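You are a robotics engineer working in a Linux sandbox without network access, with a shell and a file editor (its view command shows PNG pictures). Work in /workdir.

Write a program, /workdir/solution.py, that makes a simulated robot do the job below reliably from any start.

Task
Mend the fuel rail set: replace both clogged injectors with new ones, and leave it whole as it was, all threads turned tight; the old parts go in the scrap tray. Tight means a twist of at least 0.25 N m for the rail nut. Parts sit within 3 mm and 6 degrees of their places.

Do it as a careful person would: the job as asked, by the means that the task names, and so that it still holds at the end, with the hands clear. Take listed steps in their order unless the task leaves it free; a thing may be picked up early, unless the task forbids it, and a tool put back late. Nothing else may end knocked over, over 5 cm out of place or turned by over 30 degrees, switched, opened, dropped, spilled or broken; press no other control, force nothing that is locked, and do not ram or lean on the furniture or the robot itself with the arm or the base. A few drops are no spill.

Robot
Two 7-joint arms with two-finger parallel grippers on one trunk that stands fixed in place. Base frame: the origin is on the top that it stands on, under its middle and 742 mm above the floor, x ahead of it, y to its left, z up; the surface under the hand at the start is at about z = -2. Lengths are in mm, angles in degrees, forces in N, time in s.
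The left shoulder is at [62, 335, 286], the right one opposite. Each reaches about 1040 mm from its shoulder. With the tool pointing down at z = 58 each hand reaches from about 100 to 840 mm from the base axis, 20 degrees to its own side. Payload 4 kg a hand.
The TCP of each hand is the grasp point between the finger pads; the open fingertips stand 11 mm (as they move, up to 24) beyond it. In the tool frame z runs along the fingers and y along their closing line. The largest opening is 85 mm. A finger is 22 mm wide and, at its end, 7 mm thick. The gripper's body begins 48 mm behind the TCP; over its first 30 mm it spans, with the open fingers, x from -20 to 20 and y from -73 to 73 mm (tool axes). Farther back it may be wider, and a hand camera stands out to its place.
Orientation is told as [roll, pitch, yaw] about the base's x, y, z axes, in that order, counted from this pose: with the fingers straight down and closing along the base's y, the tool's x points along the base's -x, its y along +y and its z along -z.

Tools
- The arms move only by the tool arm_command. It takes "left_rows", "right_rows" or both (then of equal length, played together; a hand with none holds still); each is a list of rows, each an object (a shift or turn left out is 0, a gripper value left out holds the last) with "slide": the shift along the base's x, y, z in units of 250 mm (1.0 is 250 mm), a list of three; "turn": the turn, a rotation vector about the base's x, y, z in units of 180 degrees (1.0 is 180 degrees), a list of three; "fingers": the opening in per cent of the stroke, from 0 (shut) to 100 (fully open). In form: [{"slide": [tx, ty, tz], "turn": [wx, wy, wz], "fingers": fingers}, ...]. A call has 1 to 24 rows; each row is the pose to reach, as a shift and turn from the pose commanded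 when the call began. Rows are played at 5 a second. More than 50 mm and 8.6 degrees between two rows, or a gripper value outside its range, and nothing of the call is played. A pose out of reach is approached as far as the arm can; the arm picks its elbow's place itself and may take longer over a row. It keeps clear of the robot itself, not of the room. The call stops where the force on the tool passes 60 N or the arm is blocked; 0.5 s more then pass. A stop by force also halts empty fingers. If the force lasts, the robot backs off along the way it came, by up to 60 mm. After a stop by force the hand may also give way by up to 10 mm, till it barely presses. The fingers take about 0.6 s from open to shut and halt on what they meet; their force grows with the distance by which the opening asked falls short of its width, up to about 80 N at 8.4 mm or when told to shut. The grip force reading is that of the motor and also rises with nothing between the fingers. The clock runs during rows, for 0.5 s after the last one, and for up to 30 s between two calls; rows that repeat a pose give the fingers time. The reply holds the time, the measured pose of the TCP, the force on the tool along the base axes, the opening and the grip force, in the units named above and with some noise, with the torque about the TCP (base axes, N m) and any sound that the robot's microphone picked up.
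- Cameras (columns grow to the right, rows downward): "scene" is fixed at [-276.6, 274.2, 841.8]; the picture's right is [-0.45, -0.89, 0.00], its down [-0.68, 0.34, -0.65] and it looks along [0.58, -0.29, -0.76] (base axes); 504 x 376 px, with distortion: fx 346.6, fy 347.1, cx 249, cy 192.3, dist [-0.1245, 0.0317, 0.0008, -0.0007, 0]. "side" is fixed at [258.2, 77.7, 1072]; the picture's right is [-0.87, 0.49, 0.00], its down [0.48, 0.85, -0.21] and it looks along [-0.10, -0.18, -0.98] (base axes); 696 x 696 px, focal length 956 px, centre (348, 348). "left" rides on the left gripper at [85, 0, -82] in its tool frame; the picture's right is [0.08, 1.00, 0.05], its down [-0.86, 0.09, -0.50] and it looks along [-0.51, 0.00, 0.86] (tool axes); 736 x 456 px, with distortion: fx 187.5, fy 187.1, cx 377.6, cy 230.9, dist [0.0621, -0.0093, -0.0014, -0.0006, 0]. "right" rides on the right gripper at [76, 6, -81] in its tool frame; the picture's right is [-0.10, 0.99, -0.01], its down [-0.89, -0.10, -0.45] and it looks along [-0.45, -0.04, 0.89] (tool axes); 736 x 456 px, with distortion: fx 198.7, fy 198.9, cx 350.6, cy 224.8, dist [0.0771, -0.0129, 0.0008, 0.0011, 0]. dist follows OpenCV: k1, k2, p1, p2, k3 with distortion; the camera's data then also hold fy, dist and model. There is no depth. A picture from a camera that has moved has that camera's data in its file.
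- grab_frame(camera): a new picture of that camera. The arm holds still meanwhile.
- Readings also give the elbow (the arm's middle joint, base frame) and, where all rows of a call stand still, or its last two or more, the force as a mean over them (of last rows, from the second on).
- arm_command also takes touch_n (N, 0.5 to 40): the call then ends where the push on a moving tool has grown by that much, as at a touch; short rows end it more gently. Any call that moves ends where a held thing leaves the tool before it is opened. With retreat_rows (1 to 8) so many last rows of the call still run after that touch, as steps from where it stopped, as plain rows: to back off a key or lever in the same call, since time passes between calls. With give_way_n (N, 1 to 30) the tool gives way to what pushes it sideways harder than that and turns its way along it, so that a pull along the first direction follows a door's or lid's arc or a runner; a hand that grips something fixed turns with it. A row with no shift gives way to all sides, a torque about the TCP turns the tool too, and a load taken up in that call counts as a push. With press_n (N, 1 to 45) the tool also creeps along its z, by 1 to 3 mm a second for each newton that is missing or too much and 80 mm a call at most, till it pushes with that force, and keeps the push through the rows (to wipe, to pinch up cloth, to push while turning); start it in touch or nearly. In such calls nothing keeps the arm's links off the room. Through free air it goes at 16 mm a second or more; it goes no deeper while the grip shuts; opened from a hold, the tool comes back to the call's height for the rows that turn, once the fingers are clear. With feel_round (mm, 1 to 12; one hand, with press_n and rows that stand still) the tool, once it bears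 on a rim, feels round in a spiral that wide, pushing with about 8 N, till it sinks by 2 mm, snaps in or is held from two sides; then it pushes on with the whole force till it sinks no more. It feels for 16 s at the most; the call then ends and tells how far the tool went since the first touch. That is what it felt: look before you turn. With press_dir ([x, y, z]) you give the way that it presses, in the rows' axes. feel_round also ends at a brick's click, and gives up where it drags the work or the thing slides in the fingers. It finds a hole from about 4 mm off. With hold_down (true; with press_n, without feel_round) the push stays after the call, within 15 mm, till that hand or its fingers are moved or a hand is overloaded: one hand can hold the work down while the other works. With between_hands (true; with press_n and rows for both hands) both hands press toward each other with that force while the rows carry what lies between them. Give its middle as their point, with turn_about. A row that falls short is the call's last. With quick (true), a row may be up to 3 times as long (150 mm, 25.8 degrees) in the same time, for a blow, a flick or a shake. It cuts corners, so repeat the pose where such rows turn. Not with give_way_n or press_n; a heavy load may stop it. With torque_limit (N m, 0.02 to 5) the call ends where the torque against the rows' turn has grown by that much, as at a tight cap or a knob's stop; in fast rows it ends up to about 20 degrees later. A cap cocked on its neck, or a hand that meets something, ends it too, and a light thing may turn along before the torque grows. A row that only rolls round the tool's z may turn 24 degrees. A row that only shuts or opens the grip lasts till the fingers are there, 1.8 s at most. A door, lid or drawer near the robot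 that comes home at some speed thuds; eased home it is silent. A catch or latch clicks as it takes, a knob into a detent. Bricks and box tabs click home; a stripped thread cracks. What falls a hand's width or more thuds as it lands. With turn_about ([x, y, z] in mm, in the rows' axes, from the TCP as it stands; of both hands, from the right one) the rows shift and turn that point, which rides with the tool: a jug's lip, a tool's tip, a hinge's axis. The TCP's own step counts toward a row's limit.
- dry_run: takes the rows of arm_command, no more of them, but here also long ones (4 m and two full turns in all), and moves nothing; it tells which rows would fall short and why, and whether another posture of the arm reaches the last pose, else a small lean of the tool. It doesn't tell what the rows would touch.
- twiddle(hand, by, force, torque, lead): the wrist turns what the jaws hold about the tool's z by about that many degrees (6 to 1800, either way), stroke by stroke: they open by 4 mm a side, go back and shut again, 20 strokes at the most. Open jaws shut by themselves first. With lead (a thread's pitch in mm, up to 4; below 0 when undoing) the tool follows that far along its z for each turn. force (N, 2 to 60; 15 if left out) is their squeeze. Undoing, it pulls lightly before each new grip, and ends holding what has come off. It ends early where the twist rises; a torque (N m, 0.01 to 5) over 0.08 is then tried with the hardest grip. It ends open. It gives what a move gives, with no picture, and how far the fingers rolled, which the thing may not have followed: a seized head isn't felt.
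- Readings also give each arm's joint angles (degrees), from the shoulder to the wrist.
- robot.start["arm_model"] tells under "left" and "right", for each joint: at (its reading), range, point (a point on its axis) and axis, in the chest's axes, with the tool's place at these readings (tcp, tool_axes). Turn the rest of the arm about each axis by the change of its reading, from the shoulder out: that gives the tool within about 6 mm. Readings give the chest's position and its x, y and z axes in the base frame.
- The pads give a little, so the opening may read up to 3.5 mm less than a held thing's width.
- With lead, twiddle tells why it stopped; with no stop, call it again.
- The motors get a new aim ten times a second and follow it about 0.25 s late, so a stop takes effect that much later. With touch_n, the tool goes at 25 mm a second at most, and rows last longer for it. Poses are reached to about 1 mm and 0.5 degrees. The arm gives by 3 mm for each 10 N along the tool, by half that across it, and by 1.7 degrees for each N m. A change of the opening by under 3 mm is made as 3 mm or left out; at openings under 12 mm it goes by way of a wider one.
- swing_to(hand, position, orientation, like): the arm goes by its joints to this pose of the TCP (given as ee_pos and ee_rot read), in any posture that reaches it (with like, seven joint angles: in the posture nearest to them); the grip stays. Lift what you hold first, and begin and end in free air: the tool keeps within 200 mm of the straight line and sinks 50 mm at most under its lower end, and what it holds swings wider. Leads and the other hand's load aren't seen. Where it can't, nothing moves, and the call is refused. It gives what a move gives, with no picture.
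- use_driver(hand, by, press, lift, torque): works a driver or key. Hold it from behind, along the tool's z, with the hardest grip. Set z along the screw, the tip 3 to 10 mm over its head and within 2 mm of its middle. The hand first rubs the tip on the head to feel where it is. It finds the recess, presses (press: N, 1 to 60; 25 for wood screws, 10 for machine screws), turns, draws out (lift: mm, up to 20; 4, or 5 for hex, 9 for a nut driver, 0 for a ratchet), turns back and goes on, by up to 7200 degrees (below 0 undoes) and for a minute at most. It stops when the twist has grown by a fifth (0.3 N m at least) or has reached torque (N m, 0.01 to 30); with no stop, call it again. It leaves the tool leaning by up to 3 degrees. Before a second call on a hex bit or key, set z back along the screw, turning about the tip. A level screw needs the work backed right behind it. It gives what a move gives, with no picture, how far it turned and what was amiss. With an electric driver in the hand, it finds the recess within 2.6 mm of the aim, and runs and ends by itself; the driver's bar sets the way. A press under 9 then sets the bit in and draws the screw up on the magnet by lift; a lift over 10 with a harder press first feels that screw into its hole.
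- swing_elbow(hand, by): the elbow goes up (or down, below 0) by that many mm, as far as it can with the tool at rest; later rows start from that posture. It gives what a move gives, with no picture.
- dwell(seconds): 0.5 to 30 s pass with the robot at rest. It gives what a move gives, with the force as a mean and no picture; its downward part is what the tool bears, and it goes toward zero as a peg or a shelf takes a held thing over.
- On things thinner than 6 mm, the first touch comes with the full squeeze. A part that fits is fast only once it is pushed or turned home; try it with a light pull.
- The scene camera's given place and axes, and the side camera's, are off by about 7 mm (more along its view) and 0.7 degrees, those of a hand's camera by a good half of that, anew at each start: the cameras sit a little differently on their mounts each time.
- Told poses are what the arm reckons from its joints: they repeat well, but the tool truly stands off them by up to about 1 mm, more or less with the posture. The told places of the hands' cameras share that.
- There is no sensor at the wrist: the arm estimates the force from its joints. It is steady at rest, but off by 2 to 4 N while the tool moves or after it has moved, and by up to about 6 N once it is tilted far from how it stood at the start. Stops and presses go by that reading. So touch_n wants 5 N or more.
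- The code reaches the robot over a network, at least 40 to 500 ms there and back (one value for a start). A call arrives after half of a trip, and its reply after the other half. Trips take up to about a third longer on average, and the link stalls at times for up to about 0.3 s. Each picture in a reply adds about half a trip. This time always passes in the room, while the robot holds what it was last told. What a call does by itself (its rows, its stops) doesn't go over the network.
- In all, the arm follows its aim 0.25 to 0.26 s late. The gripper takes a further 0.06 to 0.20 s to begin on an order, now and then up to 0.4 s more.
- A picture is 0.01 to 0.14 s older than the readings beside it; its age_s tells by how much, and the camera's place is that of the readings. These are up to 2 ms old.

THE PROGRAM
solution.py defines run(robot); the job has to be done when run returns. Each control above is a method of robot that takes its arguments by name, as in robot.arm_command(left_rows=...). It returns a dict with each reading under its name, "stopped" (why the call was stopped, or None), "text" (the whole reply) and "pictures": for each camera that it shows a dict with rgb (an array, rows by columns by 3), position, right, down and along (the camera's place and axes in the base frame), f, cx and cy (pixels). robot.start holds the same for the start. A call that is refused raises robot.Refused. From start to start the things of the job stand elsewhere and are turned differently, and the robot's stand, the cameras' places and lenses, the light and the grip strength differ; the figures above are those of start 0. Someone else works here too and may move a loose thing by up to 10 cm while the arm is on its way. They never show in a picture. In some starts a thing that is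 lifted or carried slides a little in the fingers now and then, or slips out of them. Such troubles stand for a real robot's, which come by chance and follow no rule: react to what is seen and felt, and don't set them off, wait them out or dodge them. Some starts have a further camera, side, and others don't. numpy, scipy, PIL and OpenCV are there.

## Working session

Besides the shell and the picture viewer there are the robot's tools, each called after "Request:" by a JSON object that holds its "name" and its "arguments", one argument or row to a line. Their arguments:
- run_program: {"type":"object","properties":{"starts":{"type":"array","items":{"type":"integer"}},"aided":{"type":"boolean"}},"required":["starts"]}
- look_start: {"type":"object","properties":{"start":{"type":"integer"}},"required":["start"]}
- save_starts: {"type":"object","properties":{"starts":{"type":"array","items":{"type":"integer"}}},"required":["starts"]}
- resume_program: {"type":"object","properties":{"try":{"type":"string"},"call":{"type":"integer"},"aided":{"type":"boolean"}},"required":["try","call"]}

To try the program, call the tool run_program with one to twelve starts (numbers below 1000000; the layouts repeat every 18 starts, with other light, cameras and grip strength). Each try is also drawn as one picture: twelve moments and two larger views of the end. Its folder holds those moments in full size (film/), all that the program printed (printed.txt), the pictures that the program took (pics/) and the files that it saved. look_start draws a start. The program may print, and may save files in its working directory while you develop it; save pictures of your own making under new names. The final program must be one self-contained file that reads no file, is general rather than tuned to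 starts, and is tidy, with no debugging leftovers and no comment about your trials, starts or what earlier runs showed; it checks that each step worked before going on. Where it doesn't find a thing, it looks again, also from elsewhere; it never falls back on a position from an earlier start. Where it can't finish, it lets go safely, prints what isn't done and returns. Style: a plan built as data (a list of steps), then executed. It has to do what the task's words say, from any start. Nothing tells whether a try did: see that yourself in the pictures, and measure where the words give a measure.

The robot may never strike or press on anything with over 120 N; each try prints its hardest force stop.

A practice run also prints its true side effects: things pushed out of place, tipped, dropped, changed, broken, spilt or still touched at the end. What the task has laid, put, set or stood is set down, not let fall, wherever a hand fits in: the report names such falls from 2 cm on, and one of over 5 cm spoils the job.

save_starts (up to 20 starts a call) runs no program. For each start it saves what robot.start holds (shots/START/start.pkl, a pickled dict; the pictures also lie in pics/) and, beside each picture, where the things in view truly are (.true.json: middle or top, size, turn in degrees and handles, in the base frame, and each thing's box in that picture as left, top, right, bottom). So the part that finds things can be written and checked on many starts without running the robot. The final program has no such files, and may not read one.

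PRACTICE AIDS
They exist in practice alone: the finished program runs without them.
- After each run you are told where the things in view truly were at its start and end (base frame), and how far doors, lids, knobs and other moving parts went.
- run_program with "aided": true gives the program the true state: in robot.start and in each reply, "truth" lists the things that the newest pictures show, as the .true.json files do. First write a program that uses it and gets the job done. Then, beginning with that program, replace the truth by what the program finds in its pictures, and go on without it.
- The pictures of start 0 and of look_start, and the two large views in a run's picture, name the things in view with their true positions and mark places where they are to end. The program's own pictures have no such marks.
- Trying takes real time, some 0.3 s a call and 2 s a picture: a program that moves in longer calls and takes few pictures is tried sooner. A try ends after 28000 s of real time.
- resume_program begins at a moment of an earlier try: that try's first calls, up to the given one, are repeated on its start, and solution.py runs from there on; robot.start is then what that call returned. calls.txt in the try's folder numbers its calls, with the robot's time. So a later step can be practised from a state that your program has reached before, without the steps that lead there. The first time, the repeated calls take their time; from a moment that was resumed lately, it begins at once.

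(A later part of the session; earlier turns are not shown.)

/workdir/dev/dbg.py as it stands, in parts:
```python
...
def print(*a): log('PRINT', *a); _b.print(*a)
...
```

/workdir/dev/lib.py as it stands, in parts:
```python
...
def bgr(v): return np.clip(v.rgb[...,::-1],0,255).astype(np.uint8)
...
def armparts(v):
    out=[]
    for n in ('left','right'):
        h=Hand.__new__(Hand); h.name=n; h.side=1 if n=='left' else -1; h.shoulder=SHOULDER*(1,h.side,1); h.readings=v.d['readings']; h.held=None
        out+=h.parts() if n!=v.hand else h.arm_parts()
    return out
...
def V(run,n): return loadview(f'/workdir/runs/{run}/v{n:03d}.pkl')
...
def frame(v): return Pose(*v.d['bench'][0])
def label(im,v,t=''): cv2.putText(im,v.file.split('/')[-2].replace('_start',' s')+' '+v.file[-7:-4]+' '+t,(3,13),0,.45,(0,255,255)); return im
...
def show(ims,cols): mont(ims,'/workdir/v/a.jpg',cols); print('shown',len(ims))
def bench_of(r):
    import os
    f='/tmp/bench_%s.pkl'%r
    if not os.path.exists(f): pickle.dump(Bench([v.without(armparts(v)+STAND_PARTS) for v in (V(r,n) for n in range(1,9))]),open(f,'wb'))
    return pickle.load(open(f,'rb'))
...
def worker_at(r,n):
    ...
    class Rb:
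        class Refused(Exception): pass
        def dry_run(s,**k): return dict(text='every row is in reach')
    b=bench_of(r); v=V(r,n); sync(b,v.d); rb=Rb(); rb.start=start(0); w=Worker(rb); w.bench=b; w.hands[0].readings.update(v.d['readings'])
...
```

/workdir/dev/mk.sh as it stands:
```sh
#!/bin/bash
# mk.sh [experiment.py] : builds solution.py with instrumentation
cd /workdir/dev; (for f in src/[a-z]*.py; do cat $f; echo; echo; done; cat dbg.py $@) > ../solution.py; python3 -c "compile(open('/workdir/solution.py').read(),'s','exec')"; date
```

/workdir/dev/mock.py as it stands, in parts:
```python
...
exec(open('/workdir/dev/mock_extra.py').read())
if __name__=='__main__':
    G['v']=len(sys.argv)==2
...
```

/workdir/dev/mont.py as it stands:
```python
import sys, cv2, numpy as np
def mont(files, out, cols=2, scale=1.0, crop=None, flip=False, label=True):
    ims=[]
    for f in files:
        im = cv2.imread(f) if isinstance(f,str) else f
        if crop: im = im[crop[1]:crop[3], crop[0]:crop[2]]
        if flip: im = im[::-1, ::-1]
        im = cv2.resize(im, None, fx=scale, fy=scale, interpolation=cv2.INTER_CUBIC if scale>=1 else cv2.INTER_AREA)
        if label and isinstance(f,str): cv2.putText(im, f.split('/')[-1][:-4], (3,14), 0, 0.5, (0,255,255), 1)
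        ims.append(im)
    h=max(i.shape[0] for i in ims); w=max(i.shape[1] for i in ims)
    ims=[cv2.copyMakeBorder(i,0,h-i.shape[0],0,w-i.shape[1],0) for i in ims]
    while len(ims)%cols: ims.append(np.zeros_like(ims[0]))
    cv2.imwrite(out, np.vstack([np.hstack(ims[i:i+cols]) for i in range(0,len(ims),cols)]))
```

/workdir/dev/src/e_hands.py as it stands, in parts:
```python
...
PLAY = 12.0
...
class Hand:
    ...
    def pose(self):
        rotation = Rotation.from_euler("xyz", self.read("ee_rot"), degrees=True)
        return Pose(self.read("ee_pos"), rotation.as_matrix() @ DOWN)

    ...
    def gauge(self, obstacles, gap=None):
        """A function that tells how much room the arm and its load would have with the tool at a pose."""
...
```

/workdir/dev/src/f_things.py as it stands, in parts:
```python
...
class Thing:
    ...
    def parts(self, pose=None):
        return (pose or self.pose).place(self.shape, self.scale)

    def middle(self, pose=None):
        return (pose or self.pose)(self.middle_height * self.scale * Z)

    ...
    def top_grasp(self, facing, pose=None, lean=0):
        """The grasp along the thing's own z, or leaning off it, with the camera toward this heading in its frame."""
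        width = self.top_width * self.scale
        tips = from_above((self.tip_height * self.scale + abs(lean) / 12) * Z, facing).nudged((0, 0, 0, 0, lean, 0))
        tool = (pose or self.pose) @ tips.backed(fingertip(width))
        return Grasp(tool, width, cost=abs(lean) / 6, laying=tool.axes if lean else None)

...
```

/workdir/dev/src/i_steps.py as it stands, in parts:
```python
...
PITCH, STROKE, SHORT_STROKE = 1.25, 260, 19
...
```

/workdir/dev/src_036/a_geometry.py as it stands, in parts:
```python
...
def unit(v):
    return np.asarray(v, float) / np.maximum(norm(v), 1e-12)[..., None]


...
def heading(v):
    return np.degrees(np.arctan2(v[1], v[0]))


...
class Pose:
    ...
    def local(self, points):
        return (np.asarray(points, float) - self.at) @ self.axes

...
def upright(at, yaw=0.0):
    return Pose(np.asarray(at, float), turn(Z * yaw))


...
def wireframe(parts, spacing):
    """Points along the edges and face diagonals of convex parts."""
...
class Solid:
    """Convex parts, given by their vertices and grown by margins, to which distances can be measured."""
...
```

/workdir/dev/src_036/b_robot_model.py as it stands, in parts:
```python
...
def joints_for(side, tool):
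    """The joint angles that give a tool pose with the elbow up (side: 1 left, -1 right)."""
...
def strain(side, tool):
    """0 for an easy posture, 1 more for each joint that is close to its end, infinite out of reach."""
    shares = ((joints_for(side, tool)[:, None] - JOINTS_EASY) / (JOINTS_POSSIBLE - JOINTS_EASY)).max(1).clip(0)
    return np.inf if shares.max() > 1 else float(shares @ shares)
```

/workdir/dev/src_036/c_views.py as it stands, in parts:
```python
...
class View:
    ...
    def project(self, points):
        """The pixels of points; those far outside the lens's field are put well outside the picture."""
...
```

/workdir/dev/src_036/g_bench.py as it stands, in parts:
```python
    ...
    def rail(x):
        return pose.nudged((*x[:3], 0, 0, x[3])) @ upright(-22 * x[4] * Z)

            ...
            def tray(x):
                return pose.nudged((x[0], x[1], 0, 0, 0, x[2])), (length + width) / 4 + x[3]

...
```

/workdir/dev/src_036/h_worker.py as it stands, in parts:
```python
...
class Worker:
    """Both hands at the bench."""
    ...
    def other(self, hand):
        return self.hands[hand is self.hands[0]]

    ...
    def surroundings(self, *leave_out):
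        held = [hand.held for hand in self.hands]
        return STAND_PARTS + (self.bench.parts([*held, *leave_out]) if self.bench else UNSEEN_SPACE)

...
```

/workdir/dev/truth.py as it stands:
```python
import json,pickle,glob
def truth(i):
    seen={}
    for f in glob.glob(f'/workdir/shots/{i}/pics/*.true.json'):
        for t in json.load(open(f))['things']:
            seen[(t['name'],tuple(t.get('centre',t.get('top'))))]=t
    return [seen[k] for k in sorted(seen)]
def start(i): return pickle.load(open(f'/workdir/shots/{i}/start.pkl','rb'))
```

Request:
{"name": "run_program", "arguments": {
  "starts": [124,125,126,127,128,129,130,131,132,133,134,135]
}}

```text
start 124: the program ran to its end; ended at 1265 s after 603 calls; force stops 0; side effects: none; picture: runs/038_start124/film.png
truly, at the start (base frame, mm): fuel rail middle [267.0, 88.0, 126.0], turned -99.0 degrees; port injector middle [139.0, 114.0, 6.0], turned -76.0 degrees; port injector middle [267.0, 126.0, 78.0], turned -99.0 degrees; port injector middle [242.0, 346.0, 9.0], turned 179.0 degrees; port injector middle [243.0, -25.0, 78.0], turned -99.0 degrees; rail nut middle [293.0, 253.0, 144.0], turned -99.0 degrees; rail nut middle [240.0, -78.0, 144.0], turned -99.0 degrees; clogged injector middle [279.0, 202.0, 78.0], turned -99.0 degrees; clogged injector middle [255.0, 51.0, 78.0], turned -99.0 degrees; scrap tray inside top [214.0, -214.0, 1.0], turned 77.0 degrees; leaflet middle [557.0, -7.0, 129.0], turned -95.0 degrees
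truly, at the end (base frame, mm): fuel rail middle [266.0, 88.0, 126.0], turned -99.0 degrees; port injector middle [255.0, 51.0, 78.0], turned -101.0 degrees; port injector middle [267.0, 126.0, 78.0], turned -99.0 degrees; port injector middle [279.0, 202.0, 78.0], turned -102.0 degrees; port injector middle [243.0, -25.0, 78.0], turned -99.0 degrees; rail nut middle [293.0, 253.0, 144.0], turned -120.0 degrees; rail nut middle [240.0, -78.0, 144.0], turned 53.0 degrees; clogged injector middle [190.0, -200.0, 10.0], turned 127.0 degrees; clogged injector middle [222.0, -245.0, 10.0], turned 109.0 degrees; scrap tray inside top [214.0, -214.0, 1.0], turned 77.0 degrees
A rail nut has taken a twist of 0.48 N m.
A rail nut has taken a twist of 0.63 N m.
The fuel rail set is mended.

start 125: the program ran to its end; ended at 1765 s after 843 calls; force stops 0; side effects: none; picture: runs/038_start125/film.png
truly, at the start (base frame, mm): fuel rail middle [206.0, -71.0, 111.0], turned -84.0 degrees; port injector middle [191.0, 30.0, 68.0], turned -84.0 degrees; port injector middle [109.0, -25.0, 4.0], turned 57.0 degrees; port injector middle [205.0, -105.0, 68.0], turned -84.0 degrees; port injector middle [291.0, 142.0, 5.0], turned -11.0 degrees; rail nut middle [190.0, 78.0, 128.0], turned 142.0 degrees; rail nut middle [222.0, -220.0, 129.0], turned -65.0 degrees; clogged injector middle [198.0, -37.0, 68.0], turned -84.0 degrees; clogged injector middle [212.0, -173.0, 68.0], turned -84.0 degrees; scrap tray inside top [244.0, -355.0, -1.0], turned 116.0 degrees; leaflet middle [505.0, 84.0, 130.0], turned -84.0 degrees; scrap tray middle [244.0, -355.0, 13.0], turned -64.0 degrees
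truly, at the end (base frame, mm): fuel rail middle [206.0, -71.0, 111.0], turned -84.0 degrees; port injector middle [191.0, 30.0, 68.0], turned -84.0 degrees; port injector middle [198.0, -37.0, 68.0], turned -86.0 degrees; port injector middle [205.0, -105.0, 68.0], turned -84.0 degrees; port injector middle [212.0, -173.0, 68.0], turned -83.0 degrees; rail nut middle [190.0, 78.0, 126.0], turned 57.0 degrees; rail nut middle [222.0, -220.0, 126.0], turned -99.0 degrees; clogged injector middle [277.0, -393.0, 8.0], turned 131.0 degrees; clogged injector middle [242.0, -345.0, 8.0], turned 82.0 degrees; scrap tray inside top [244.0, -355.0, -1.0], turned 116.0 degrees; scrap tray middle [244.0, -355.0, 13.0], turned -64.0 degrees
A rail nut has taken a twist of 0.39 N m.
A rail nut has taken a twist of 0.40 N m.
The fuel rail set is mended.

start 126: the program ran to its end; ended at 1358 s after 679 calls; force stops 0; side effects: none; picture: runs/038_start126/film.png
truly, at the start (base frame, mm): fuel rail middle [235.0, -24.0, 115.0], turned -80.0 degrees; port injector middle [214.0, 76.0, 72.0], turned -80.0 degrees; port injector middle [225.0, 9.0, 72.0], turned -80.0 degrees; port injector middle [273.0, 147.0, 9.0], turned 42.0 degrees; port injector middle [32.0, 200.0, 7.0], turned -103.0 degrees; rail nut middle [210.0, 124.0, 133.0], turned -71.0 degrees; rail nut middle [261.0, -173.0, 132.0], turned -149.0 degrees; clogged injector middle [236.0, -59.0, 72.0], turned -80.0 degrees; clogged injector middle [248.0, -127.0, 72.0], turned -80.0 degrees; scrap tray inside top [292.0, -315.0, 2.0], turned 113.0 degrees; leaflet middle [484.0, 116.0, 128.0], turned -84.0 degrees; scrap tray middle [292.0, -315.0, 16.0], turned -67.0 degrees
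truly, at the end (base frame, mm): fuel rail middle [235.0, -24.0, 115.0], turned -80.0 degrees; port injector middle [214.0, 76.0, 72.0], turned -80.0 degrees; port injector middle [225.0, 9.0, 72.0], turned -80.0 degrees; port injector middle [248.0, -127.0, 72.0], turned -80.0 degrees; port injector middle [236.0, -59.0, 72.0], turned -82.0 degrees; rail nut middle [210.0, 124.0, 131.0], turned -159.0 degrees; rail nut middle [261.0, -173.0, 131.0], turned -23.0 degrees; clogged injector middle [329.0, -347.0, 11.0], turned 153.0 degrees; clogged injector middle [286.0, -333.0, 11.0], turned 45.0 degrees; scrap tray inside top [292.0, -315.0, 2.0], turned 113.0 degrees; scrap tray middle [292.0, -315.0, 16.0], turned -67.0 degrees
A rail nut has taken a twist of 0.80 N m.
A rail nut has taken a twist of 0.50 N m.
The fuel rail set is mended.

start 127: the program ran to its end; ended at 109 s after 48 calls; force stops 0; side effects: none; picture: runs/038_start127/film.png
truly, at the start (base frame, mm): fuel rail middle [214.0, 83.0, 107.0], turned -84.0 degrees; port injector middle [148.0, 159.0, 1.0], turned -113.0 degrees; port injector middle [206.0, 117.0, 63.0], turned -84.0 degrees; port injector middle [296.0, 255.0, 1.0], turned -80.0 degrees; port injector middle [221.0, -19.0, 63.0], turned -84.0 degrees; rail nut middle [197.0, 232.0, 125.0], turned -16.0 degrees; rail nut middle [231.0, -66.0, 123.0], turned 34.0 degrees; clogged injector middle [198.0, 185.0, 63.0], turned -84.0 degrees; clogged injector middle [213.0, 49.0, 63.0], turned -84.0 degrees; scrap tray inside top [255.0, -200.0, -6.0], turned 111.0 degrees; leaflet middle [501.0, 135.0, 121.0], turned -74.0 degrees; scrap tray middle [255.0, -200.0, 8.0], turned -69.0 degrees
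truly, at the end (base frame, mm): fuel rail middle [214.0, 83.0, 107.0], turned -84.0 degrees; port injector middle [148.0, 159.0, 1.0], turned -113.0 degrees; port injector middle [206.0, 117.0, 63.0], turned -84.0 degrees; port injector middle [296.0, 255.0, 1.0], turned -80.0 degrees; port injector middle [221.0, -19.0, 63.0], turned -84.0 degrees; rail nut middle [197.0, 232.0, 125.0], turned -16.0 degrees; rail nut middle [231.0, -66.0, 123.0], turned 34.0 degrees; clogged injector middle [198.0, 185.0, 63.0], turned -84.0 degrees; clogged injector middle [213.0, 49.0, 63.0], turned -84.0 degrees; scrap tray inside top [255.0, -200.0, -6.0], turned 111.0 degrees
Trouble in the step 'take off the first rail nut': there is no pose with room enough.
Trouble in the step 'take off the first rail nut': there is no pose with room enough.
Trouble in the step 'take off the first rail nut': there is no pose with room enough.
Trouble in the step 'take off the first rail nut': there is no pose with room enough.
Trouble in the step 'take off the first rail nut': there is no pose with room enough.
Trouble in the step 'take off the first rail nut': there is no pose with room enough.
Trouble in the step 'take off the first rail nut': there is no pose with room enough.
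Trouble in the step 'take off the first rail nut': there is no pose with room enough.
Not done: take off the first rail nut; take off the second rail nut; take off the rail; scrap the first clogged injector; scrap the second clogged injector; fit the first new injector; fit the second new injector; put the rail back; screw the first rail nut on tight; screw the second rail nut on tight.

start 128: the program ran to its end; ended at 1225 s after 636 calls; force stops 0; side effects: none; picture: runs/038_start128/film.png
truly, at the start (base frame, mm): fuel rail middle [277.0, 90.0, 110.0], turned -103.0 degrees; port injector middle [295.0, 189.0, 68.0], turned -103.0 degrees; port injector middle [280.0, 124.0, 68.0], turned -103.0 degrees; port injector middle [425.0, 420.0, 5.0], turned 80.0 degrees; port injector middle [341.0, 392.0, 6.0], turned 38.0 degrees; rail nut middle [310.0, 233.0, 127.0], turned 19.0 degrees; rail nut middle [243.0, -54.0, 126.0], turned -103.0 degrees; clogged injector middle [265.0, 58.0, 68.0], turned -103.0 degrees; clogged injector middle [249.0, -7.0, 68.0], turned -103.0 degrees; scrap tray inside top [219.0, -198.0, 0.0], turned 94.0 degrees; leaflet middle [539.0, 126.0, 137.0], turned -98.0 degrees
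truly, at the end (base frame, mm): fuel rail middle [276.0, 90.0, 110.0], turned -103.0 degrees; port injector middle [295.0, 189.0, 68.0], turned -103.0 degrees; port injector middle [280.0, 124.0, 68.0], turned -103.0 degrees; port injector middle [249.0, -7.0, 68.0], turned -103.0 degrees; port injector middle [265.0, 58.0, 68.0], turned -104.0 degrees; rail nut middle [310.0, 233.0, 126.0], turned -143.0 degrees; rail nut middle [243.0, -54.0, 126.0], turned -28.0 degrees; clogged injector middle [191.0, -197.0, 9.0], turned 156.0 degrees; clogged injector middle [225.0, -204.0, 9.0], turned 125.0 degrees; scrap tray inside top [219.0, -198.0, 0.0], turned 94.0 degrees
A rail nut has taken a twist of 0.68 N m.
A rail nut has taken a twist of 0.61 N m.
The fuel rail set is mended.

start 129: the program ran to its end; ended at 1430 s after 637 calls; force stops 0; side effects: none; picture: runs/038_start129/film.png
truly, at the start (base frame, mm): fuel rail middle [279.0, 81.0, 125.0], turned -81.0 degrees; port injector middle [198.0, 427.0, 4.0], turned 125.0 degrees; port injector middle [267.0, 118.0, 77.0], turned -81.0 degrees; port injector middle [184.0, 55.0, 6.0], turned -36.0 degrees; port injector middle [293.0, -34.0, 77.0], turned -81.0 degrees; rail nut middle [251.0, 247.0, 143.0], turned -81.0 degrees; rail nut middle [307.0, -86.0, 143.0], turned -81.0 degrees; clogged injector middle [280.0, 42.0, 77.0], turned -81.0 degrees; clogged injector middle [255.0, 194.0, 77.0], turned -81.0 degrees; scrap tray inside top [326.0, -189.0, -1.0], turned 98.0 degrees; leaflet middle [515.0, 225.0, 129.0], turned -82.0 degrees; scrap tray middle [326.0, -189.0, 14.0], turned -82.0 degrees
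truly, at the end (base frame, mm): fuel rail middle [279.0, 80.0, 125.0], turned -81.0 degrees; port injector middle [255.0, 193.0, 77.0], turned -80.0 degrees; port injector middle [267.0, 118.0, 77.0], turned -81.0 degrees; port injector middle [280.0, 42.0, 77.0], turned -79.0 degrees; port injector middle [293.0, -34.0, 77.0], turned -81.0 degrees; rail nut middle [251.0, 247.0, 143.0], turned 11.0 degrees; rail nut middle [307.0, -86.0, 143.0], turned 24.0 degrees; clogged injector middle [359.0, -195.0, 9.0], turned 168.0 degrees; clogged injector middle [299.0, -196.0, 9.0], turned 171.0 degrees; scrap tray inside top [326.0, -189.0, -1.0], turned 98.0 degrees
A rail nut has taken a twist of 0.83 N m.
A rail nut has taken a twist of 0.45 N m.
The fuel rail set is mended.

start 130: the program ran to its end; ended at 1423 s after 676 calls; force stops 0; side effects: none; picture: runs/038_start130/film.png
truly, at the start (base frame, mm): fuel rail middle [218.0, 64.0, 112.0], turned -80.0 degrees; port injector middle [84.0, 144.0, 7.0], turned 2.0 degrees; port injector middle [208.0, 97.0, 70.0], turned -80.0 degrees; port injector middle [219.0, 31.0, 70.0], turned -80.0 degrees; port injector middle [111.0, 224.0, 7.0], turned -27.0 degrees; rail nut middle [193.0, 209.0, 128.0], turned -80.0 degrees; rail nut middle [242.0, -80.0, 129.0], turned 126.0 degrees; clogged injector middle [196.0, 162.0, 70.0], turned -80.0 degrees; clogged injector middle [230.0, -35.0, 70.0], turned -80.0 degrees; scrap tray inside top [272.0, -199.0, 3.0], turned 87.0 degrees; leaflet middle [493.0, 42.0, 125.0], turned -74.0 degrees; scrap tray middle [272.0, -199.0, 17.0], turned -93.0 degrees
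truly, at the end (base frame, mm): fuel rail middle [218.0, 65.0, 112.0], turned -80.0 degrees; port injector middle [230.0, -35.0, 70.0], turned -79.0 degrees; port injector middle [208.0, 97.0, 70.0], turned -80.0 degrees; port injector middle [219.0, 31.0, 70.0], turned -80.0 degrees; port injector middle [196.0, 162.0, 70.0], turned -80.0 degrees; rail nut middle [193.0, 209.0, 128.0], turned 117.0 degrees; rail nut middle [242.0, -80.0, 128.0], turned -75.0 degrees; clogged injector middle [296.0, -251.0, 11.0], turned 103.0 degrees; clogged injector middle [285.0, -193.0, 11.0], turned 54.0 degrees; scrap tray inside top [272.0, -199.0, 3.0], turned 87.0 degrees
A rail nut has taken a twist of 0.75 N m.
A rail nut has taken a twist of 0.84 N m.
The fuel rail set is mended.

start 131: the program ran to its end; ended at 1344 s after 658 calls; force stops 0; side effects: none; picture: runs/038_start131/film.png
truly, at the start (base frame, mm): fuel rail middle [284.0, 93.0, 110.0], turned -90.0 degrees; port injector middle [207.0, 13.0, 8.0], turned 42.0 degrees; port injector middle [279.0, 127.0, 68.0], turned -90.0 degrees; port injector middle [280.0, 60.0, 68.0], turned -90.0 degrees; port injector middle [197.0, 397.0, 5.0], turned 56.0 degrees; rail nut middle [284.0, 240.0, 125.0], turned -90.0 degrees; rail nut middle [284.0, -53.0, 127.0], turned -80.0 degrees; clogged injector middle [279.0, 194.0, 68.0], turned -90.0 degrees; clogged injector middle [280.0, -7.0, 68.0], turned -90.0 degrees; scrap tray inside top [292.0, -177.0, 1.0], turned 100.0 degrees; leaflet middle [568.0, 124.0, 124.0], turned -100.0 degrees; scrap tray middle [292.0, -177.0, 15.0], turned -80.0 degrees
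truly, at the end (base frame, mm): fuel rail middle [284.0, 93.0, 110.0], turned -90.0 degrees; port injector middle [280.0, -7.0, 68.0], turned -89.0 degrees; port injector middle [279.0, 127.0, 68.0], turned -90.0 degrees; port injector middle [280.0, 60.0, 68.0], turned -90.0 degrees; port injector middle [279.0, 194.0, 68.0], turned -90.0 degrees; rail nut middle [284.0, 240.0, 125.0], turned 52.0 degrees; rail nut middle [284.0, -53.0, 125.0], turned -24.0 degrees; clogged injector middle [287.0, -186.0, 9.0], turned -105.0 degrees; clogged injector middle [313.0, -145.0, 9.0], turned 71.0 degrees; scrap tray inside top [292.0, -177.0, 1.0], turned 100.0 degrees
Trouble in the step 'screw the first rail nut on tight': the nut is no longer where it was.
A rail nut has taken a twist of 0.45 N m.
A rail nut has taken a twist of 0.49 N m.
The fuel rail set is mended.

start 132: the program ran to its end; ended at 1299 s after 639 calls; force stops 0; side effects: none; picture: runs/038_start132/film.png
truly, at the start (base frame, mm): fuel rail middle [274.0, 70.0, 116.0], turned -83.0 degrees; port injector middle [84.0, 177.0, 2.0], turned 139.0 degrees; port injector middle [167.0, 49.0, 2.0], turned -42.0 degrees; port injector middle [274.0, 33.0, 70.0], turned -83.0 degrees; port injector middle [283.0, -39.0, 70.0], turned -83.0 degrees; rail nut middle [255.0, 228.0, 133.0], turned 71.0 degrees; rail nut middle [294.0, -88.0, 135.0], turned 139.0 degrees; clogged injector middle [265.0, 105.0, 70.0], turned -83.0 degrees; clogged injector middle [256.0, 177.0, 70.0], turned -83.0 degrees; scrap tray inside top [319.0, -214.0, -3.0], turned 89.0 degrees; leaflet middle [545.0, 180.0, 129.0], turned -83.0 degrees; scrap tray middle [319.0, -214.0, 11.0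], turned -91.0 degrees
truly, at the end (base frame, mm): fuel rail middle [275.0, 70.0, 116.0], turned -83.0 degrees; port injector middle [265.0, 105.0, 70.0], turned -84.0 degrees; port injector middle [256.0, 177.0, 70.0], turned -86.0 degrees; port injector middle [274.0, 33.0, 70.0], turned -83.0 degrees; port injector middle [283.0, -39.0, 70.0], turned -83.0 degrees; rail nut middle [255.0, 228.0, 133.0], turned 29.0 degrees; rail nut middle [294.0, -88.0, 133.0], turned 90.0 degrees; clogged injector middle [335.0, -243.0, 6.0], turned 123.0 degrees; clogged injector middle [277.0, -173.0, 6.0], turned 136.0 degrees; scrap tray inside top [319.0, -214.0, -3.0], turned 89.0 degrees
Trouble in the step 'fit the second new injector': the injector is no longer where it was.
A rail nut has taken a twist of 0.95 N m.
A rail nut has taken a twist of 0.83 N m.
The fuel rail set is mended.

start 133: the program ran to its end; ended at 1461 s after 712 calls; force stops 0; side effects: none; picture: runs/038_start133/film.png
truly, at the start (base frame, mm): fuel rail middle [266.0, 42.0, 108.0], turned -78.0 degrees; port injector middle [345.0, 341.0, 3.0], turned -166.0 degrees; port injector middle [254.0, 74.0, 66.0], turned -78.0 degrees; port injector middle [185.0, 173.0, 7.0], turned -153.0 degrees; port injector middle [283.0, -57.0, 66.0], turned -78.0 degrees; rail nut middle [234.0, 186.0, 124.0], turned -78.0 degrees; rail nut middle [298.0, -102.0, 127.0], turned 47.0 degrees; clogged injector middle [269.0, 8.0, 66.0], turned -78.0 degrees; clogged injector middle [240.0, 140.0, 66.0], turned -78.0 degrees; scrap tray inside top [311.0, -264.0, -2.0], turned 88.0 degrees; leaflet middle [498.0, 63.0, 120.0], turned -73.0 degrees; scrap tray middle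 [311.0, -264.0, 12.0], turned -92.0 degrees
truly, at the end (base frame, mm): fuel rail middle [266.0, 42.0, 108.0], turned -78.0 degrees; port injector middle [240.0, 140.0, 66.0], turned -77.0 degrees; port injector middle [254.0, 74.0, 66.0], turned -78.0 degrees; port injector middle [269.0, 8.0, 66.0], turned -76.0 degrees; port injector middle [283.0, -57.0, 66.0], turned -78.0 degrees; rail nut middle [234.0, 186.0, 124.0], turned -117.0 degrees; rail nut middle [298.0, -102.0, 124.0], turned -33.0 degrees; clogged injector middle [300.0, -251.0, 7.0], turned 147.0 degrees; clogged injector middle [329.0, -291.0, 7.0], turned 122.0 degrees; scrap tray inside top [311.0, -264.0, -2.0], turned 88.0 degrees
A rail nut has taken a twist of 0.47 N m.
A rail nut has taken a twist of 0.46 N m.
The fuel rail set is mended.

start 134: the program ran to its end; ended at 1677 s after 718 calls; force stops 0; side effects: none; picture: runs/038_start134/film.png
truly, at the start (base frame, mm): fuel rail middle [306.0, -95.0, 109.0], turned -90.0 degrees; port injector middle [301.0, 6.0, 66.0], turned -90.0 degrees; port injector middle [301.0, -61.0, 66.0], turned -90.0 degrees; port injector middle [286.0, 106.0, 3.0], turned 134.0 degrees; port injector middle [311.0, 275.0, 3.0], turned -69.0 degrees; rail nut middle [305.0, 52.0, 126.0], turned -16.0 degrees; rail nut middle [307.0, -242.0, 124.0], turned -90.0 degrees; clogged injector middle [301.0, -129.0, 66.0], turned -90.0 degrees; clogged injector middle [302.0, -196.0, 66.0], turned -90.0 degrees; scrap tray inside top [294.0, -371.0, -2.0], turned 88.0 degrees; leaflet middle [577.0, -152.0, 137.0], turned -88.0 degrees; scrap tray middle [294.0, -371.0, 11.0], turned -92.0 degrees
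truly, at the end (base frame, mm): fuel rail middle [306.0, -94.0, 108.0], turned -90.0 degrees; port injector middle [301.0, 6.0, 66.0], turned -90.0 degrees; port injector middle [301.0, -61.0, 66.0], turned -90.0 degrees; port injector middle [302.0, -196.0, 66.0], turned -91.0 degrees; port injector middle [301.0, -129.0, 66.0], turned -90.0 degrees; rail nut middle [305.0, 52.0, 124.0], turned -93.0 degrees; rail nut middle [307.0, -242.0, 124.0], turned 36.0 degrees; clogged injector middle [302.0, -370.0, 7.0], turned 55.0 degrees; clogged injector middle [269.0, -394.0, 7.0], turned 24.0 degrees; scrap tray inside top [294.0, -371.0, -2.0], turned 88.0 degrees; scrap tray middle [294.0, -371.0, 11.0], turned -92.0 degrees
Trouble in the step 'fit the first new injector': the injector is no longer where it was.
A rail nut has taken a twist of 0.56 N m.
A rail nut has taken a twist of 0.54 N m.
The fuel rail set is mended.

start 135: the program ran to its end; ended at 1764 s after 781 calls; force stops 0; side effects: none; picture: runs/038_start135/film.png
truly, at the start (base frame, mm): fuel rail middle [235.0, 112.0, 108.0], turned -95.0 degrees; port injector middle [153.0, 315.0, 1.0], turned -80.0 degrees; port injector middle [233.0, 146.0, 65.0], turned -95.0 degrees; port injector middle [415.0, 293.0, 1.0], turned -53.0 degrees; port injector middle [221.0, 11.0, 65.0], turned -95.0 degrees; rail nut middle [248.0, 260.0, 123.0], turned -95.0 degrees; rail nut middle [222.0, -36.0, 125.0], turned -95.0 degrees; clogged injector middle [227.0, 79.0, 65.0], turned -95.0 degrees; clogged injector middle [239.0, 213.0, 65.0], turned -95.0 degrees; scrap tray inside top [192.0, -180.0, -3.0], turned 91.0 degrees; leaflet middle [496.0, 4.0, 129.0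], turned -106.0 degrees
truly, at the end (base frame, mm): fuel rail middle [235.0, 112.0, 108.0], turned -95.0 degrees; port injector middle [239.0, 213.0, 65.0], turned -94.0 degrees; port injector middle [233.0, 146.0, 65.0], turned -95.0 degrees; port injector middle [227.0, 79.0, 65.0], turned -93.0 degrees; port injector middle [221.0, 11.0, 65.0], turned -95.0 degrees; rail nut middle [248.0, 260.0, 123.0], turned 37.0 degrees; rail nut middle [222.0, -36.0, 123.0], turned 46.0 degrees; clogged injector middle [168.0, -226.0, 5.0], turned 113.0 degrees; clogged injector middle [195.0, -199.0, 5.0], turned 99.0 degrees; scrap tray inside top [190.0, -181.0, -3.0], turned 91.0 degrees
A rail nut has taken a twist of 0.41 N m.
A rail nut has taken a twist of 0.38 N m.
The fuel rail set is mended.
```

```bash
cd /workdir/dev && cp ../solution.py ../solution_038.py.bak && cp -r src src_038 && ls ../runs/038_start127 ../runs/038_start127/pics; cat ../runs/038_start127/calls.txt | cut -c1-160 | head -50; cat ../runs/038_start127/pics/$(ls ../runs/038_start127/pics | grep json | tail -1)
```

```text
../runs/038_start127:
calls.txt
film
film.png
pics
printed.txt
solution.py

../runs/038_start127/pics:
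000_left.json
000_left.png
000_right.json
000_right.png
000_scene.json
000_scene.png
000_side.json
000_side.png
012_left.json
012_left.png
017_left.json
017_left.png
022_left.json
022_left.png
029_right.json
029_right.png
034_right.json
034_right.png
039_right.json
039_right.png
1 0.2 s dry_run
2 5.8 s arm_command
3 9.5 s arm_command
4 12.6 s swing_to
5 15.7 s swing_elbow
6 16.1 s dry_run
7 21.6 s arm_command
8 25.7 s arm_command
9 25.9 s grab_frame
10 26.4 s dry_run
11 32.0 s arm_command
12 35.7 s arm_command
13 35.9 s grab_frame
14 36.3 s dry_run
15 41.8 s arm_command
16 46.0 s arm_command
17 46.2 s grab_frame
18 46.9 s dry_run
19 49.4 s arm_command
20 49.7 s dry_run
21 53.6 s arm_command
22 53.8 s grab_frame
23 54.3 s dry_run
24 59.8 s arm_command
25 63.5 s arm_command
26 63.7 s grab_frame
27 64.1 s dry_run
28 69.6 s arm_command
29 73.8 s arm_command
30 74.0 s grab_frame
31 86.2 s arm_command
32 88.2 s arm_command
33 89.2 s arm_command
34 91.1 s arm_command
35 92.1 s arm_command
36 94.1 s arm_command
37 95.1 s arm_command
38 97.0 s arm_command
39 98.0 s arm_command
40 100.0 s arm_command
41 101.0 s arm_command
42 102.5 s arm_command
43 103.5 s arm_command
44 104.4 s arm_command
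45 105.4 s arm_command
46 106.3 s arm_command
47 106.8 s dry_run
48 109.3 s arm_command
{"position": [280.8, -561.6, 462.1], "right": [-0.998, 0.0036, 0.0624], "down": [0.0268, 0.9268, 0.3745], "along": [-0.0565, 0.3754, -0.9251], "f": 243.5, "cx": 366.5, "cy": 240.8, "fy": 243.3, "dist": [0.0352, -0.0133, 0.001, -0.0002, 0], "model": "radial", "age_s": 0.045}
```

View /workdir/runs/038_start127/film.png

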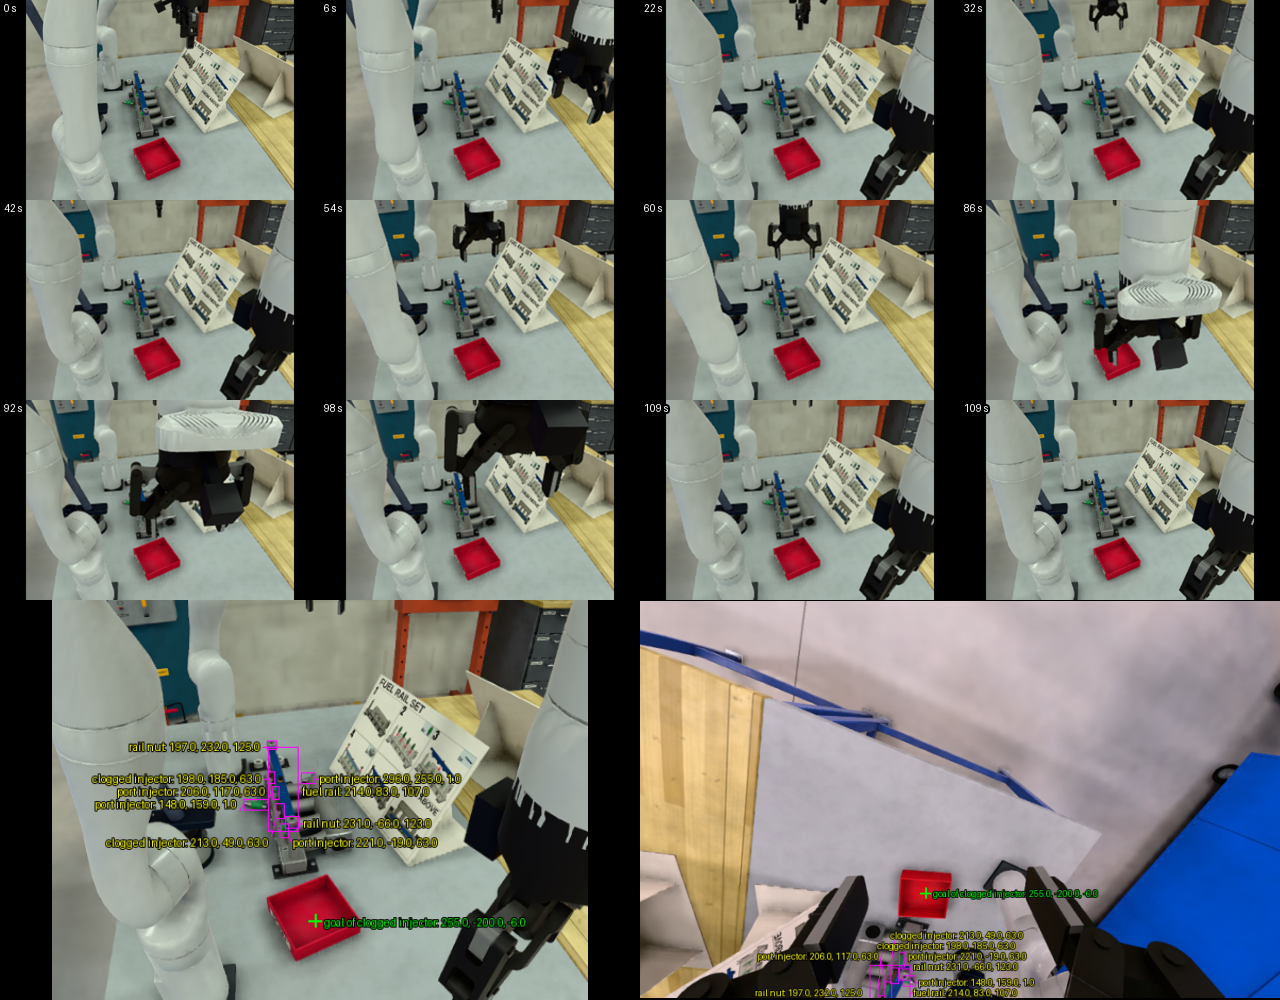

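```bash
cd /workdir/dev && ./mk.sh
```

```text
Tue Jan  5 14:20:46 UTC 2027
```

Request:
{"name": "run_program", "arguments": {
  "starts": [127],
  "aided": true
}}

```text
start 127: the program ran to its end; ended at 107 s after 48 calls; force stops 0; side effects: none; picture: runs/039_start127/film.png
truly, at the start (base frame, mm): fuel rail middle [214.0, 83.0, 107.0], turned -84.0 degrees; port injector middle [148.0, 159.0, 1.0], turned -113.0 degrees; port injector middle [206.0, 117.0, 63.0], turned -84.0 degrees; port injector middle [296.0, 255.0, 1.0], turned -80.0 degrees; port injector middle [221.0, -19.0, 63.0], turned -84.0 degrees; rail nut middle [197.0, 232.0, 125.0], turned -16.0 degrees; rail nut middle [231.0, -66.0, 123.0], turned 34.0 degrees; clogged injector middle [198.0, 185.0, 63.0], turned -84.0 degrees; clogged injector middle [213.0, 49.0, 63.0], turned -84.0 degrees; scrap tray inside top [255.0, -200.0, -6.0], turned 111.0 degrees; leaflet middle [501.0, 135.0, 121.0], turned -74.0 degrees; scrap tray middle [255.0, -200.0, 8.0], turned -69.0 degrees
truly, at the end (base frame, mm): fuel rail middle [214.0, 83.0, 107.0], turned -84.0 degrees; port injector middle [148.0, 159.0, 1.0], turned -113.0 degrees; port injector middle [206.0, 117.0, 63.0], turned -84.0 degrees; port injector middle [296.0, 255.0, 1.0], turned -80.0 degrees; port injector middle [221.0, -19.0, 63.0], turned -84.0 degrees; rail nut middle [197.0, 232.0, 125.0], turned -16.0 degrees; rail nut middle [231.0, -66.0, 123.0], turned 34.0 degrees; clogged injector middle [198.0, 185.0, 63.0], turned -84.0 degrees; clogged injector middle [213.0, 49.0, 63.0], turned -84.0 degrees; scrap tray inside top [255.0, -200.0, -6.0], turned 111.0 degrees
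Trouble in the step 'take off the first rail nut': there is no pose with room enough.
Trouble in the step 'take off the first rail nut': there is no pose with room enough.
Trouble in the step 'take off the first rail nut': there is no pose with room enough.
Trouble in the step 'take off the first rail nut': there is no pose with room enough.
Trouble in the step 'take off the first rail nut': there is no pose with room enough.
Trouble in the step 'take off the first rail nut': there is no pose with room enough.
Trouble in the step 'take off the first rail nut': there is no pose with room enough.
Trouble in the step 'take off the first rail nut': there is no pose with room enough.
Not done: take off the first rail nut; take off the second rail nut; take off the rail; scrap the first clogged injector; scrap the second clogged injector; fit the first new injector; fit the second new injector; put the rail back; screw the first rail nut on tight; screw the second rail nut on tight.
```

```bash
cd /workdir/dev && cat > t56.py <<'E'
from lib import *
r='039_start127'
b=bench_of(r); print('frame',b.frame.at,heading(b.frame.axes[:,0]),b.scale,'nuts',[n.middle() for n in b.nuts],'clog',b.clogged_seats)
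print('leaflet',b.leaflet.round()); print('holder',[p.mean(0) for p in b.holder]); print([s.middle() for s in b.spares], b.tray.at)
vs=[V(r,n) for n in range(1,9)]
ims=[]
for v in vs:
    im=bgr(v).copy()
    for P,c in [(b.leaflet,(0,255,255))]+[(p,(0,0,255)) for p in b.rail.parts()]:
        w=wireframe([P],20); w=w[unit(v.camera.local(w))[:,2]>.2]
        if len(w): cv2.polylines(im,[cv2.convexHull(v.project(w).astype(np.int32))],True,c,1)
    ims.append(cv2.resize(label(im,v),(552,342)))
show(ims,3)
w=worker_at(r,8) if V(r,8).d['bench'] else None
E
python3 t56.py
```

```text
frame [213.21  83.6  -13.59] -83.53796201605081 0.9536746909763141 nuts [array([196.25, 233.33, 118.5 ]), array([230.17, -66.12, 118.5 ])] clog [np.int64(0), np.int64(2)]
leaflet [[ 343.  332.  -14.]
 [ 558.  392.  -14.]
 [ 467. -116.  -14.]
 [ 682.  -56.  -14.]
 [ 495.  374.  283.]
 [ 558.  392.  283.]
 [ 619.  -74.  283.]
 [ 682.  -56.  283.]]
holder [array([181.  , 353.25, -11.68]), array([150.68, 349.81,  -1.67]), array([211.32, 356.68,  -1.67])]
[array([149.37, 153.76,  -5.  ]), array([301.82, 252.39,  -3.19])] [ 254.7  -202.18  -13.59]
shown 8
```

View /workdir/v/a.jpg

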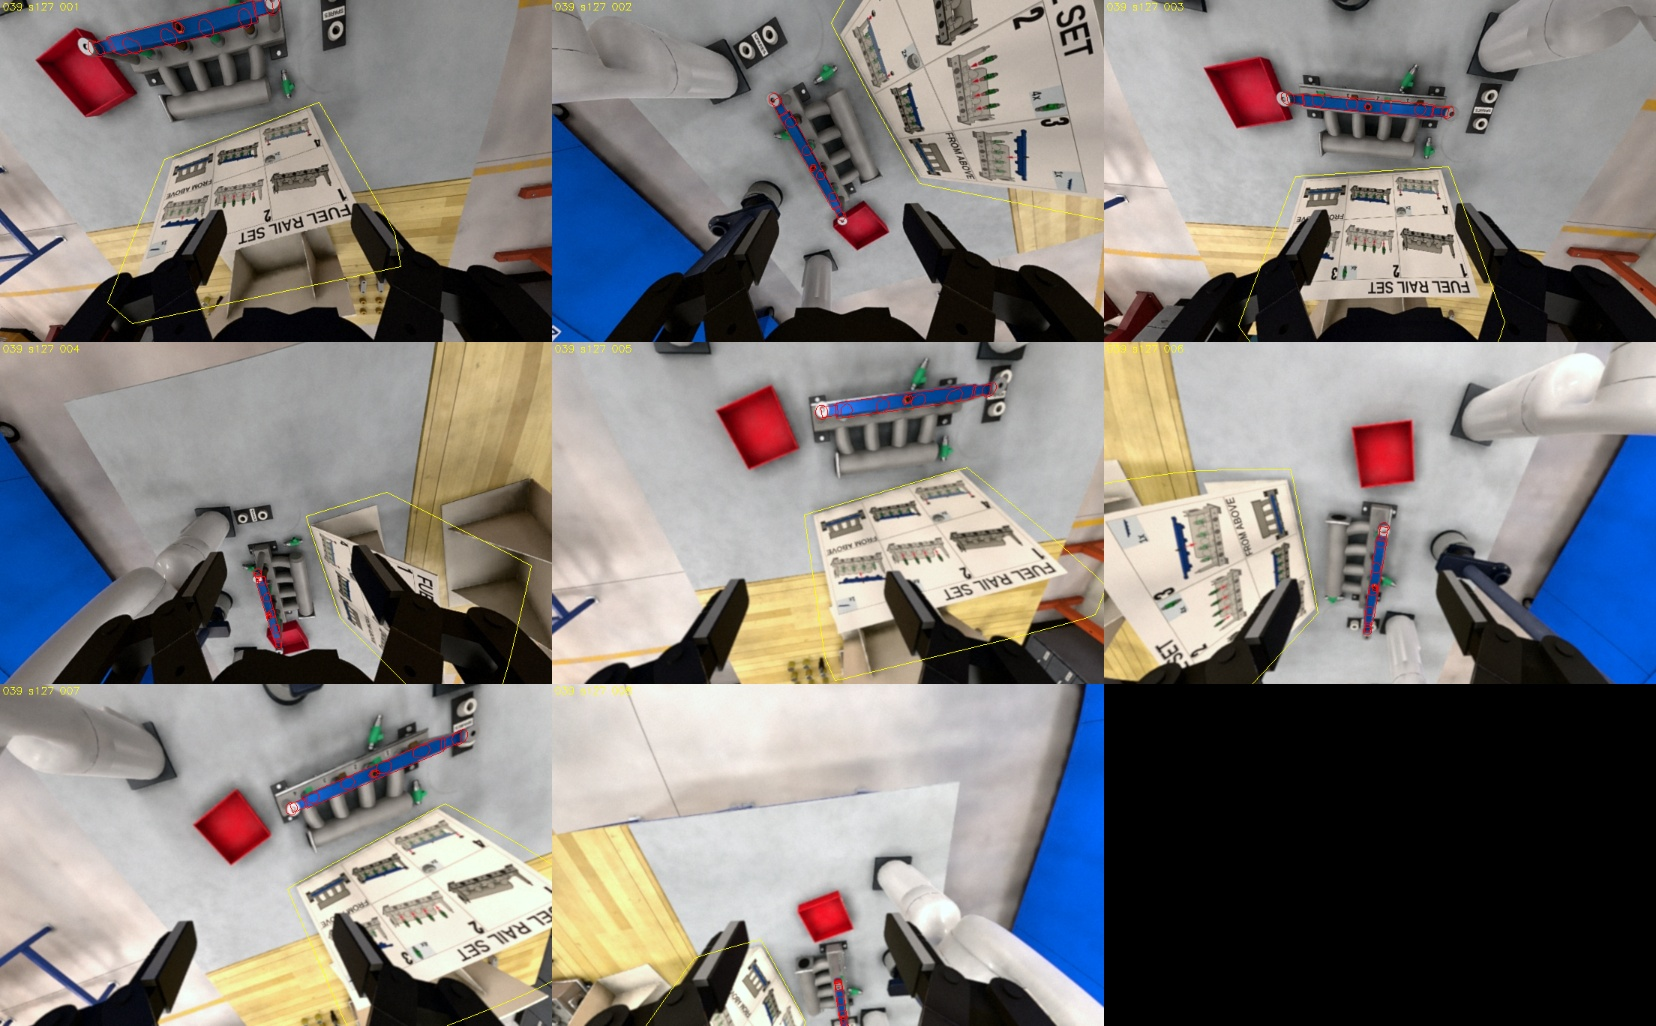

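```bash
cd /workdir/dev && cat > t57.py <<'E'
from lib import *
from truth import start
import sys
def wk(r):
    class Rb:
        class Refused(Exception): pass
        def dry_run(s,**k): return dict(text='every row is in reach')
    b=bench_of(r); v=V(r,8); rb=Rb(); rb.start=start(0); w=Worker(rb); w.bench=b; w.hands[0].readings.update(v.d['readings']); return w
def rep(w,nut):
  for hand in w.hands:
    S=Solid(w.surroundings(nut,w.bench.rail)+w.other(hand).parts(w.other(hand).rest)); g=hand.gauge(S,nut.top_width+PLAY)
    for span,middle in ((STROKE, 0), (170, -45), (170, 0), (170, 45)):
        middle+=heading(nut.pose.at-hand.shoulder)
        poses=[nut.top_grasp(middle + angle, upright(nut.pose.at + rise * Z)).tool for rise in (0, 38) for angle in np.linspace(-span, span, 14) / 2]
        J=np.array([joints_for(hand.side,p) for p in poses]); R=[g(p) for p in poses]; k=np.argmin(R)
        j=np.argmin([g(poses[k],Solid([p])) for p in S.parts])
        print(hand.name,span,round(middle),'strain %.2f'%max(strain(hand.side,p) for p in poses),J.min(0).round(),J.max(0).round(),'room %.1f'%min(R),k,S.parts[j].mean(0).round())
if __name__=='__main__':
  w=wk('039_start127')
  for nut in w.bench.nuts: rep(w,nut)
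E
python3 t57.py; ls ../runs | grep -E "start(1|37|55|73|91|109)$"
```

```text
left 260 -35 strain inf [  35.   -8.    0.  142.    0.   35. -130.] [ 35.  -2.   0. 147.   0.  47. 130.] room 8.8 1 [196. 233.  67.]
left 170 -80 strain inf [ 35.  -8.   0. 142.   0.  35. -40.] [ 35.  -2.   0. 147.   0.  47. 130.] room 8.7 4 [196. 233.  67.]
left 170 -35 strain inf [ 35.  -8.   0. 142.   0.  35. -85.] [ 35.  -2.   0. 147.   0.  47.  85.] room 8.7 12 [196. 233.  67.]
left 170 10 strain inf [  35.   -8.    0.  142.    0.   35. -130.] [ 35.  -2.   0. 147.   0.  47.  40.] room 8.7 4 [196. 233.  67.]
right 260 76 strain 0.25 [  76.   43.    0.   68.   -0.   64. -130.] [ 76.  45.   0.  71.  -0.  70. 130.] room -10.1 23 [ 85. 347. 494.]
right 170 31 strain 0.25 [  76.   43.    0.   68.   -0.   64. -130.] [76. 45.  0. 71. -0. 70. 40.] room 0.6 27 [ 85. 347. 494.]
right 170 76 strain 0.00 [ 76.  43.   0.  68.  -0.  64. -85.] [76. 45.  0. 71. -0. 70. 85.] room -10.6 25 [ 85. 347. 494.]
right 170 121 strain 0.25 [ 76.  43.   0.  68.  -0.  64. -40.] [ 76.  45.   0.  71.  -0.  70. 130.] room -12.2 23 [ 85. 347. 494.]
left 260 -67 strain 0.25 [  67.   25.    0.  101.    0.   48. -130.] [ 67.  28.   0. 104.   0.  55. 130.] room 8.9 4 [230. -66.  67.]
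left 170 -112 strain 0.25 [ 67.  25.   0. 101.   0.  48. -40.] [ 67.  28.   0. 104.   0.  55. 130.] room 8.7 11 [230. -66.  67.]
left 170 -67 strain 0.00 [ 67.  25.   0. 101.   0.  48. -85.] [ 67.  28.   0. 104.   0.  55.  85.] room 8.7 3 [230. -66.  67.]
left 170 -22 strain 0.25 [  67.   25.    0.  101.    0.   48. -130.] [ 67.  28.   0. 104.   0.  55.  40.] room 8.7 11 [230. -66.  67.]
right 260 57 strain 0.25 [  57.   11.    0.  121.   -0.   39. -130.] [ 57.  16.   0. 125.  -0.  47. 130.] room 8.7 1 [230. -66.  67.]
right 170 12 strain 0.25 [  57.   11.    0.  121.   -0.   39. -130.] [ 57.  16.   0. 125.  -0.  47.  40.] room 8.9 13 [230. -66.  67.]
right 170 57 strain 0.00 [ 57.  11.   0. 121.  -0.  39. -85.] [ 57.  16.   0. 125.  -0.  47.  85.] room 8.7 5 [230. -66.  67.]
right 170 102 strain 0.25 [ 57.  11.   0. 121.  -0.  39. -40.] [ 57.  16.   0. 125.  -0.  47. 130.] room 8.9 13 [230. -66.  67.]
015_start1
018_start1
021_start37
023_start37
024_start55
026_start73
027_start73
028_start91
029_start91
030_start109
```

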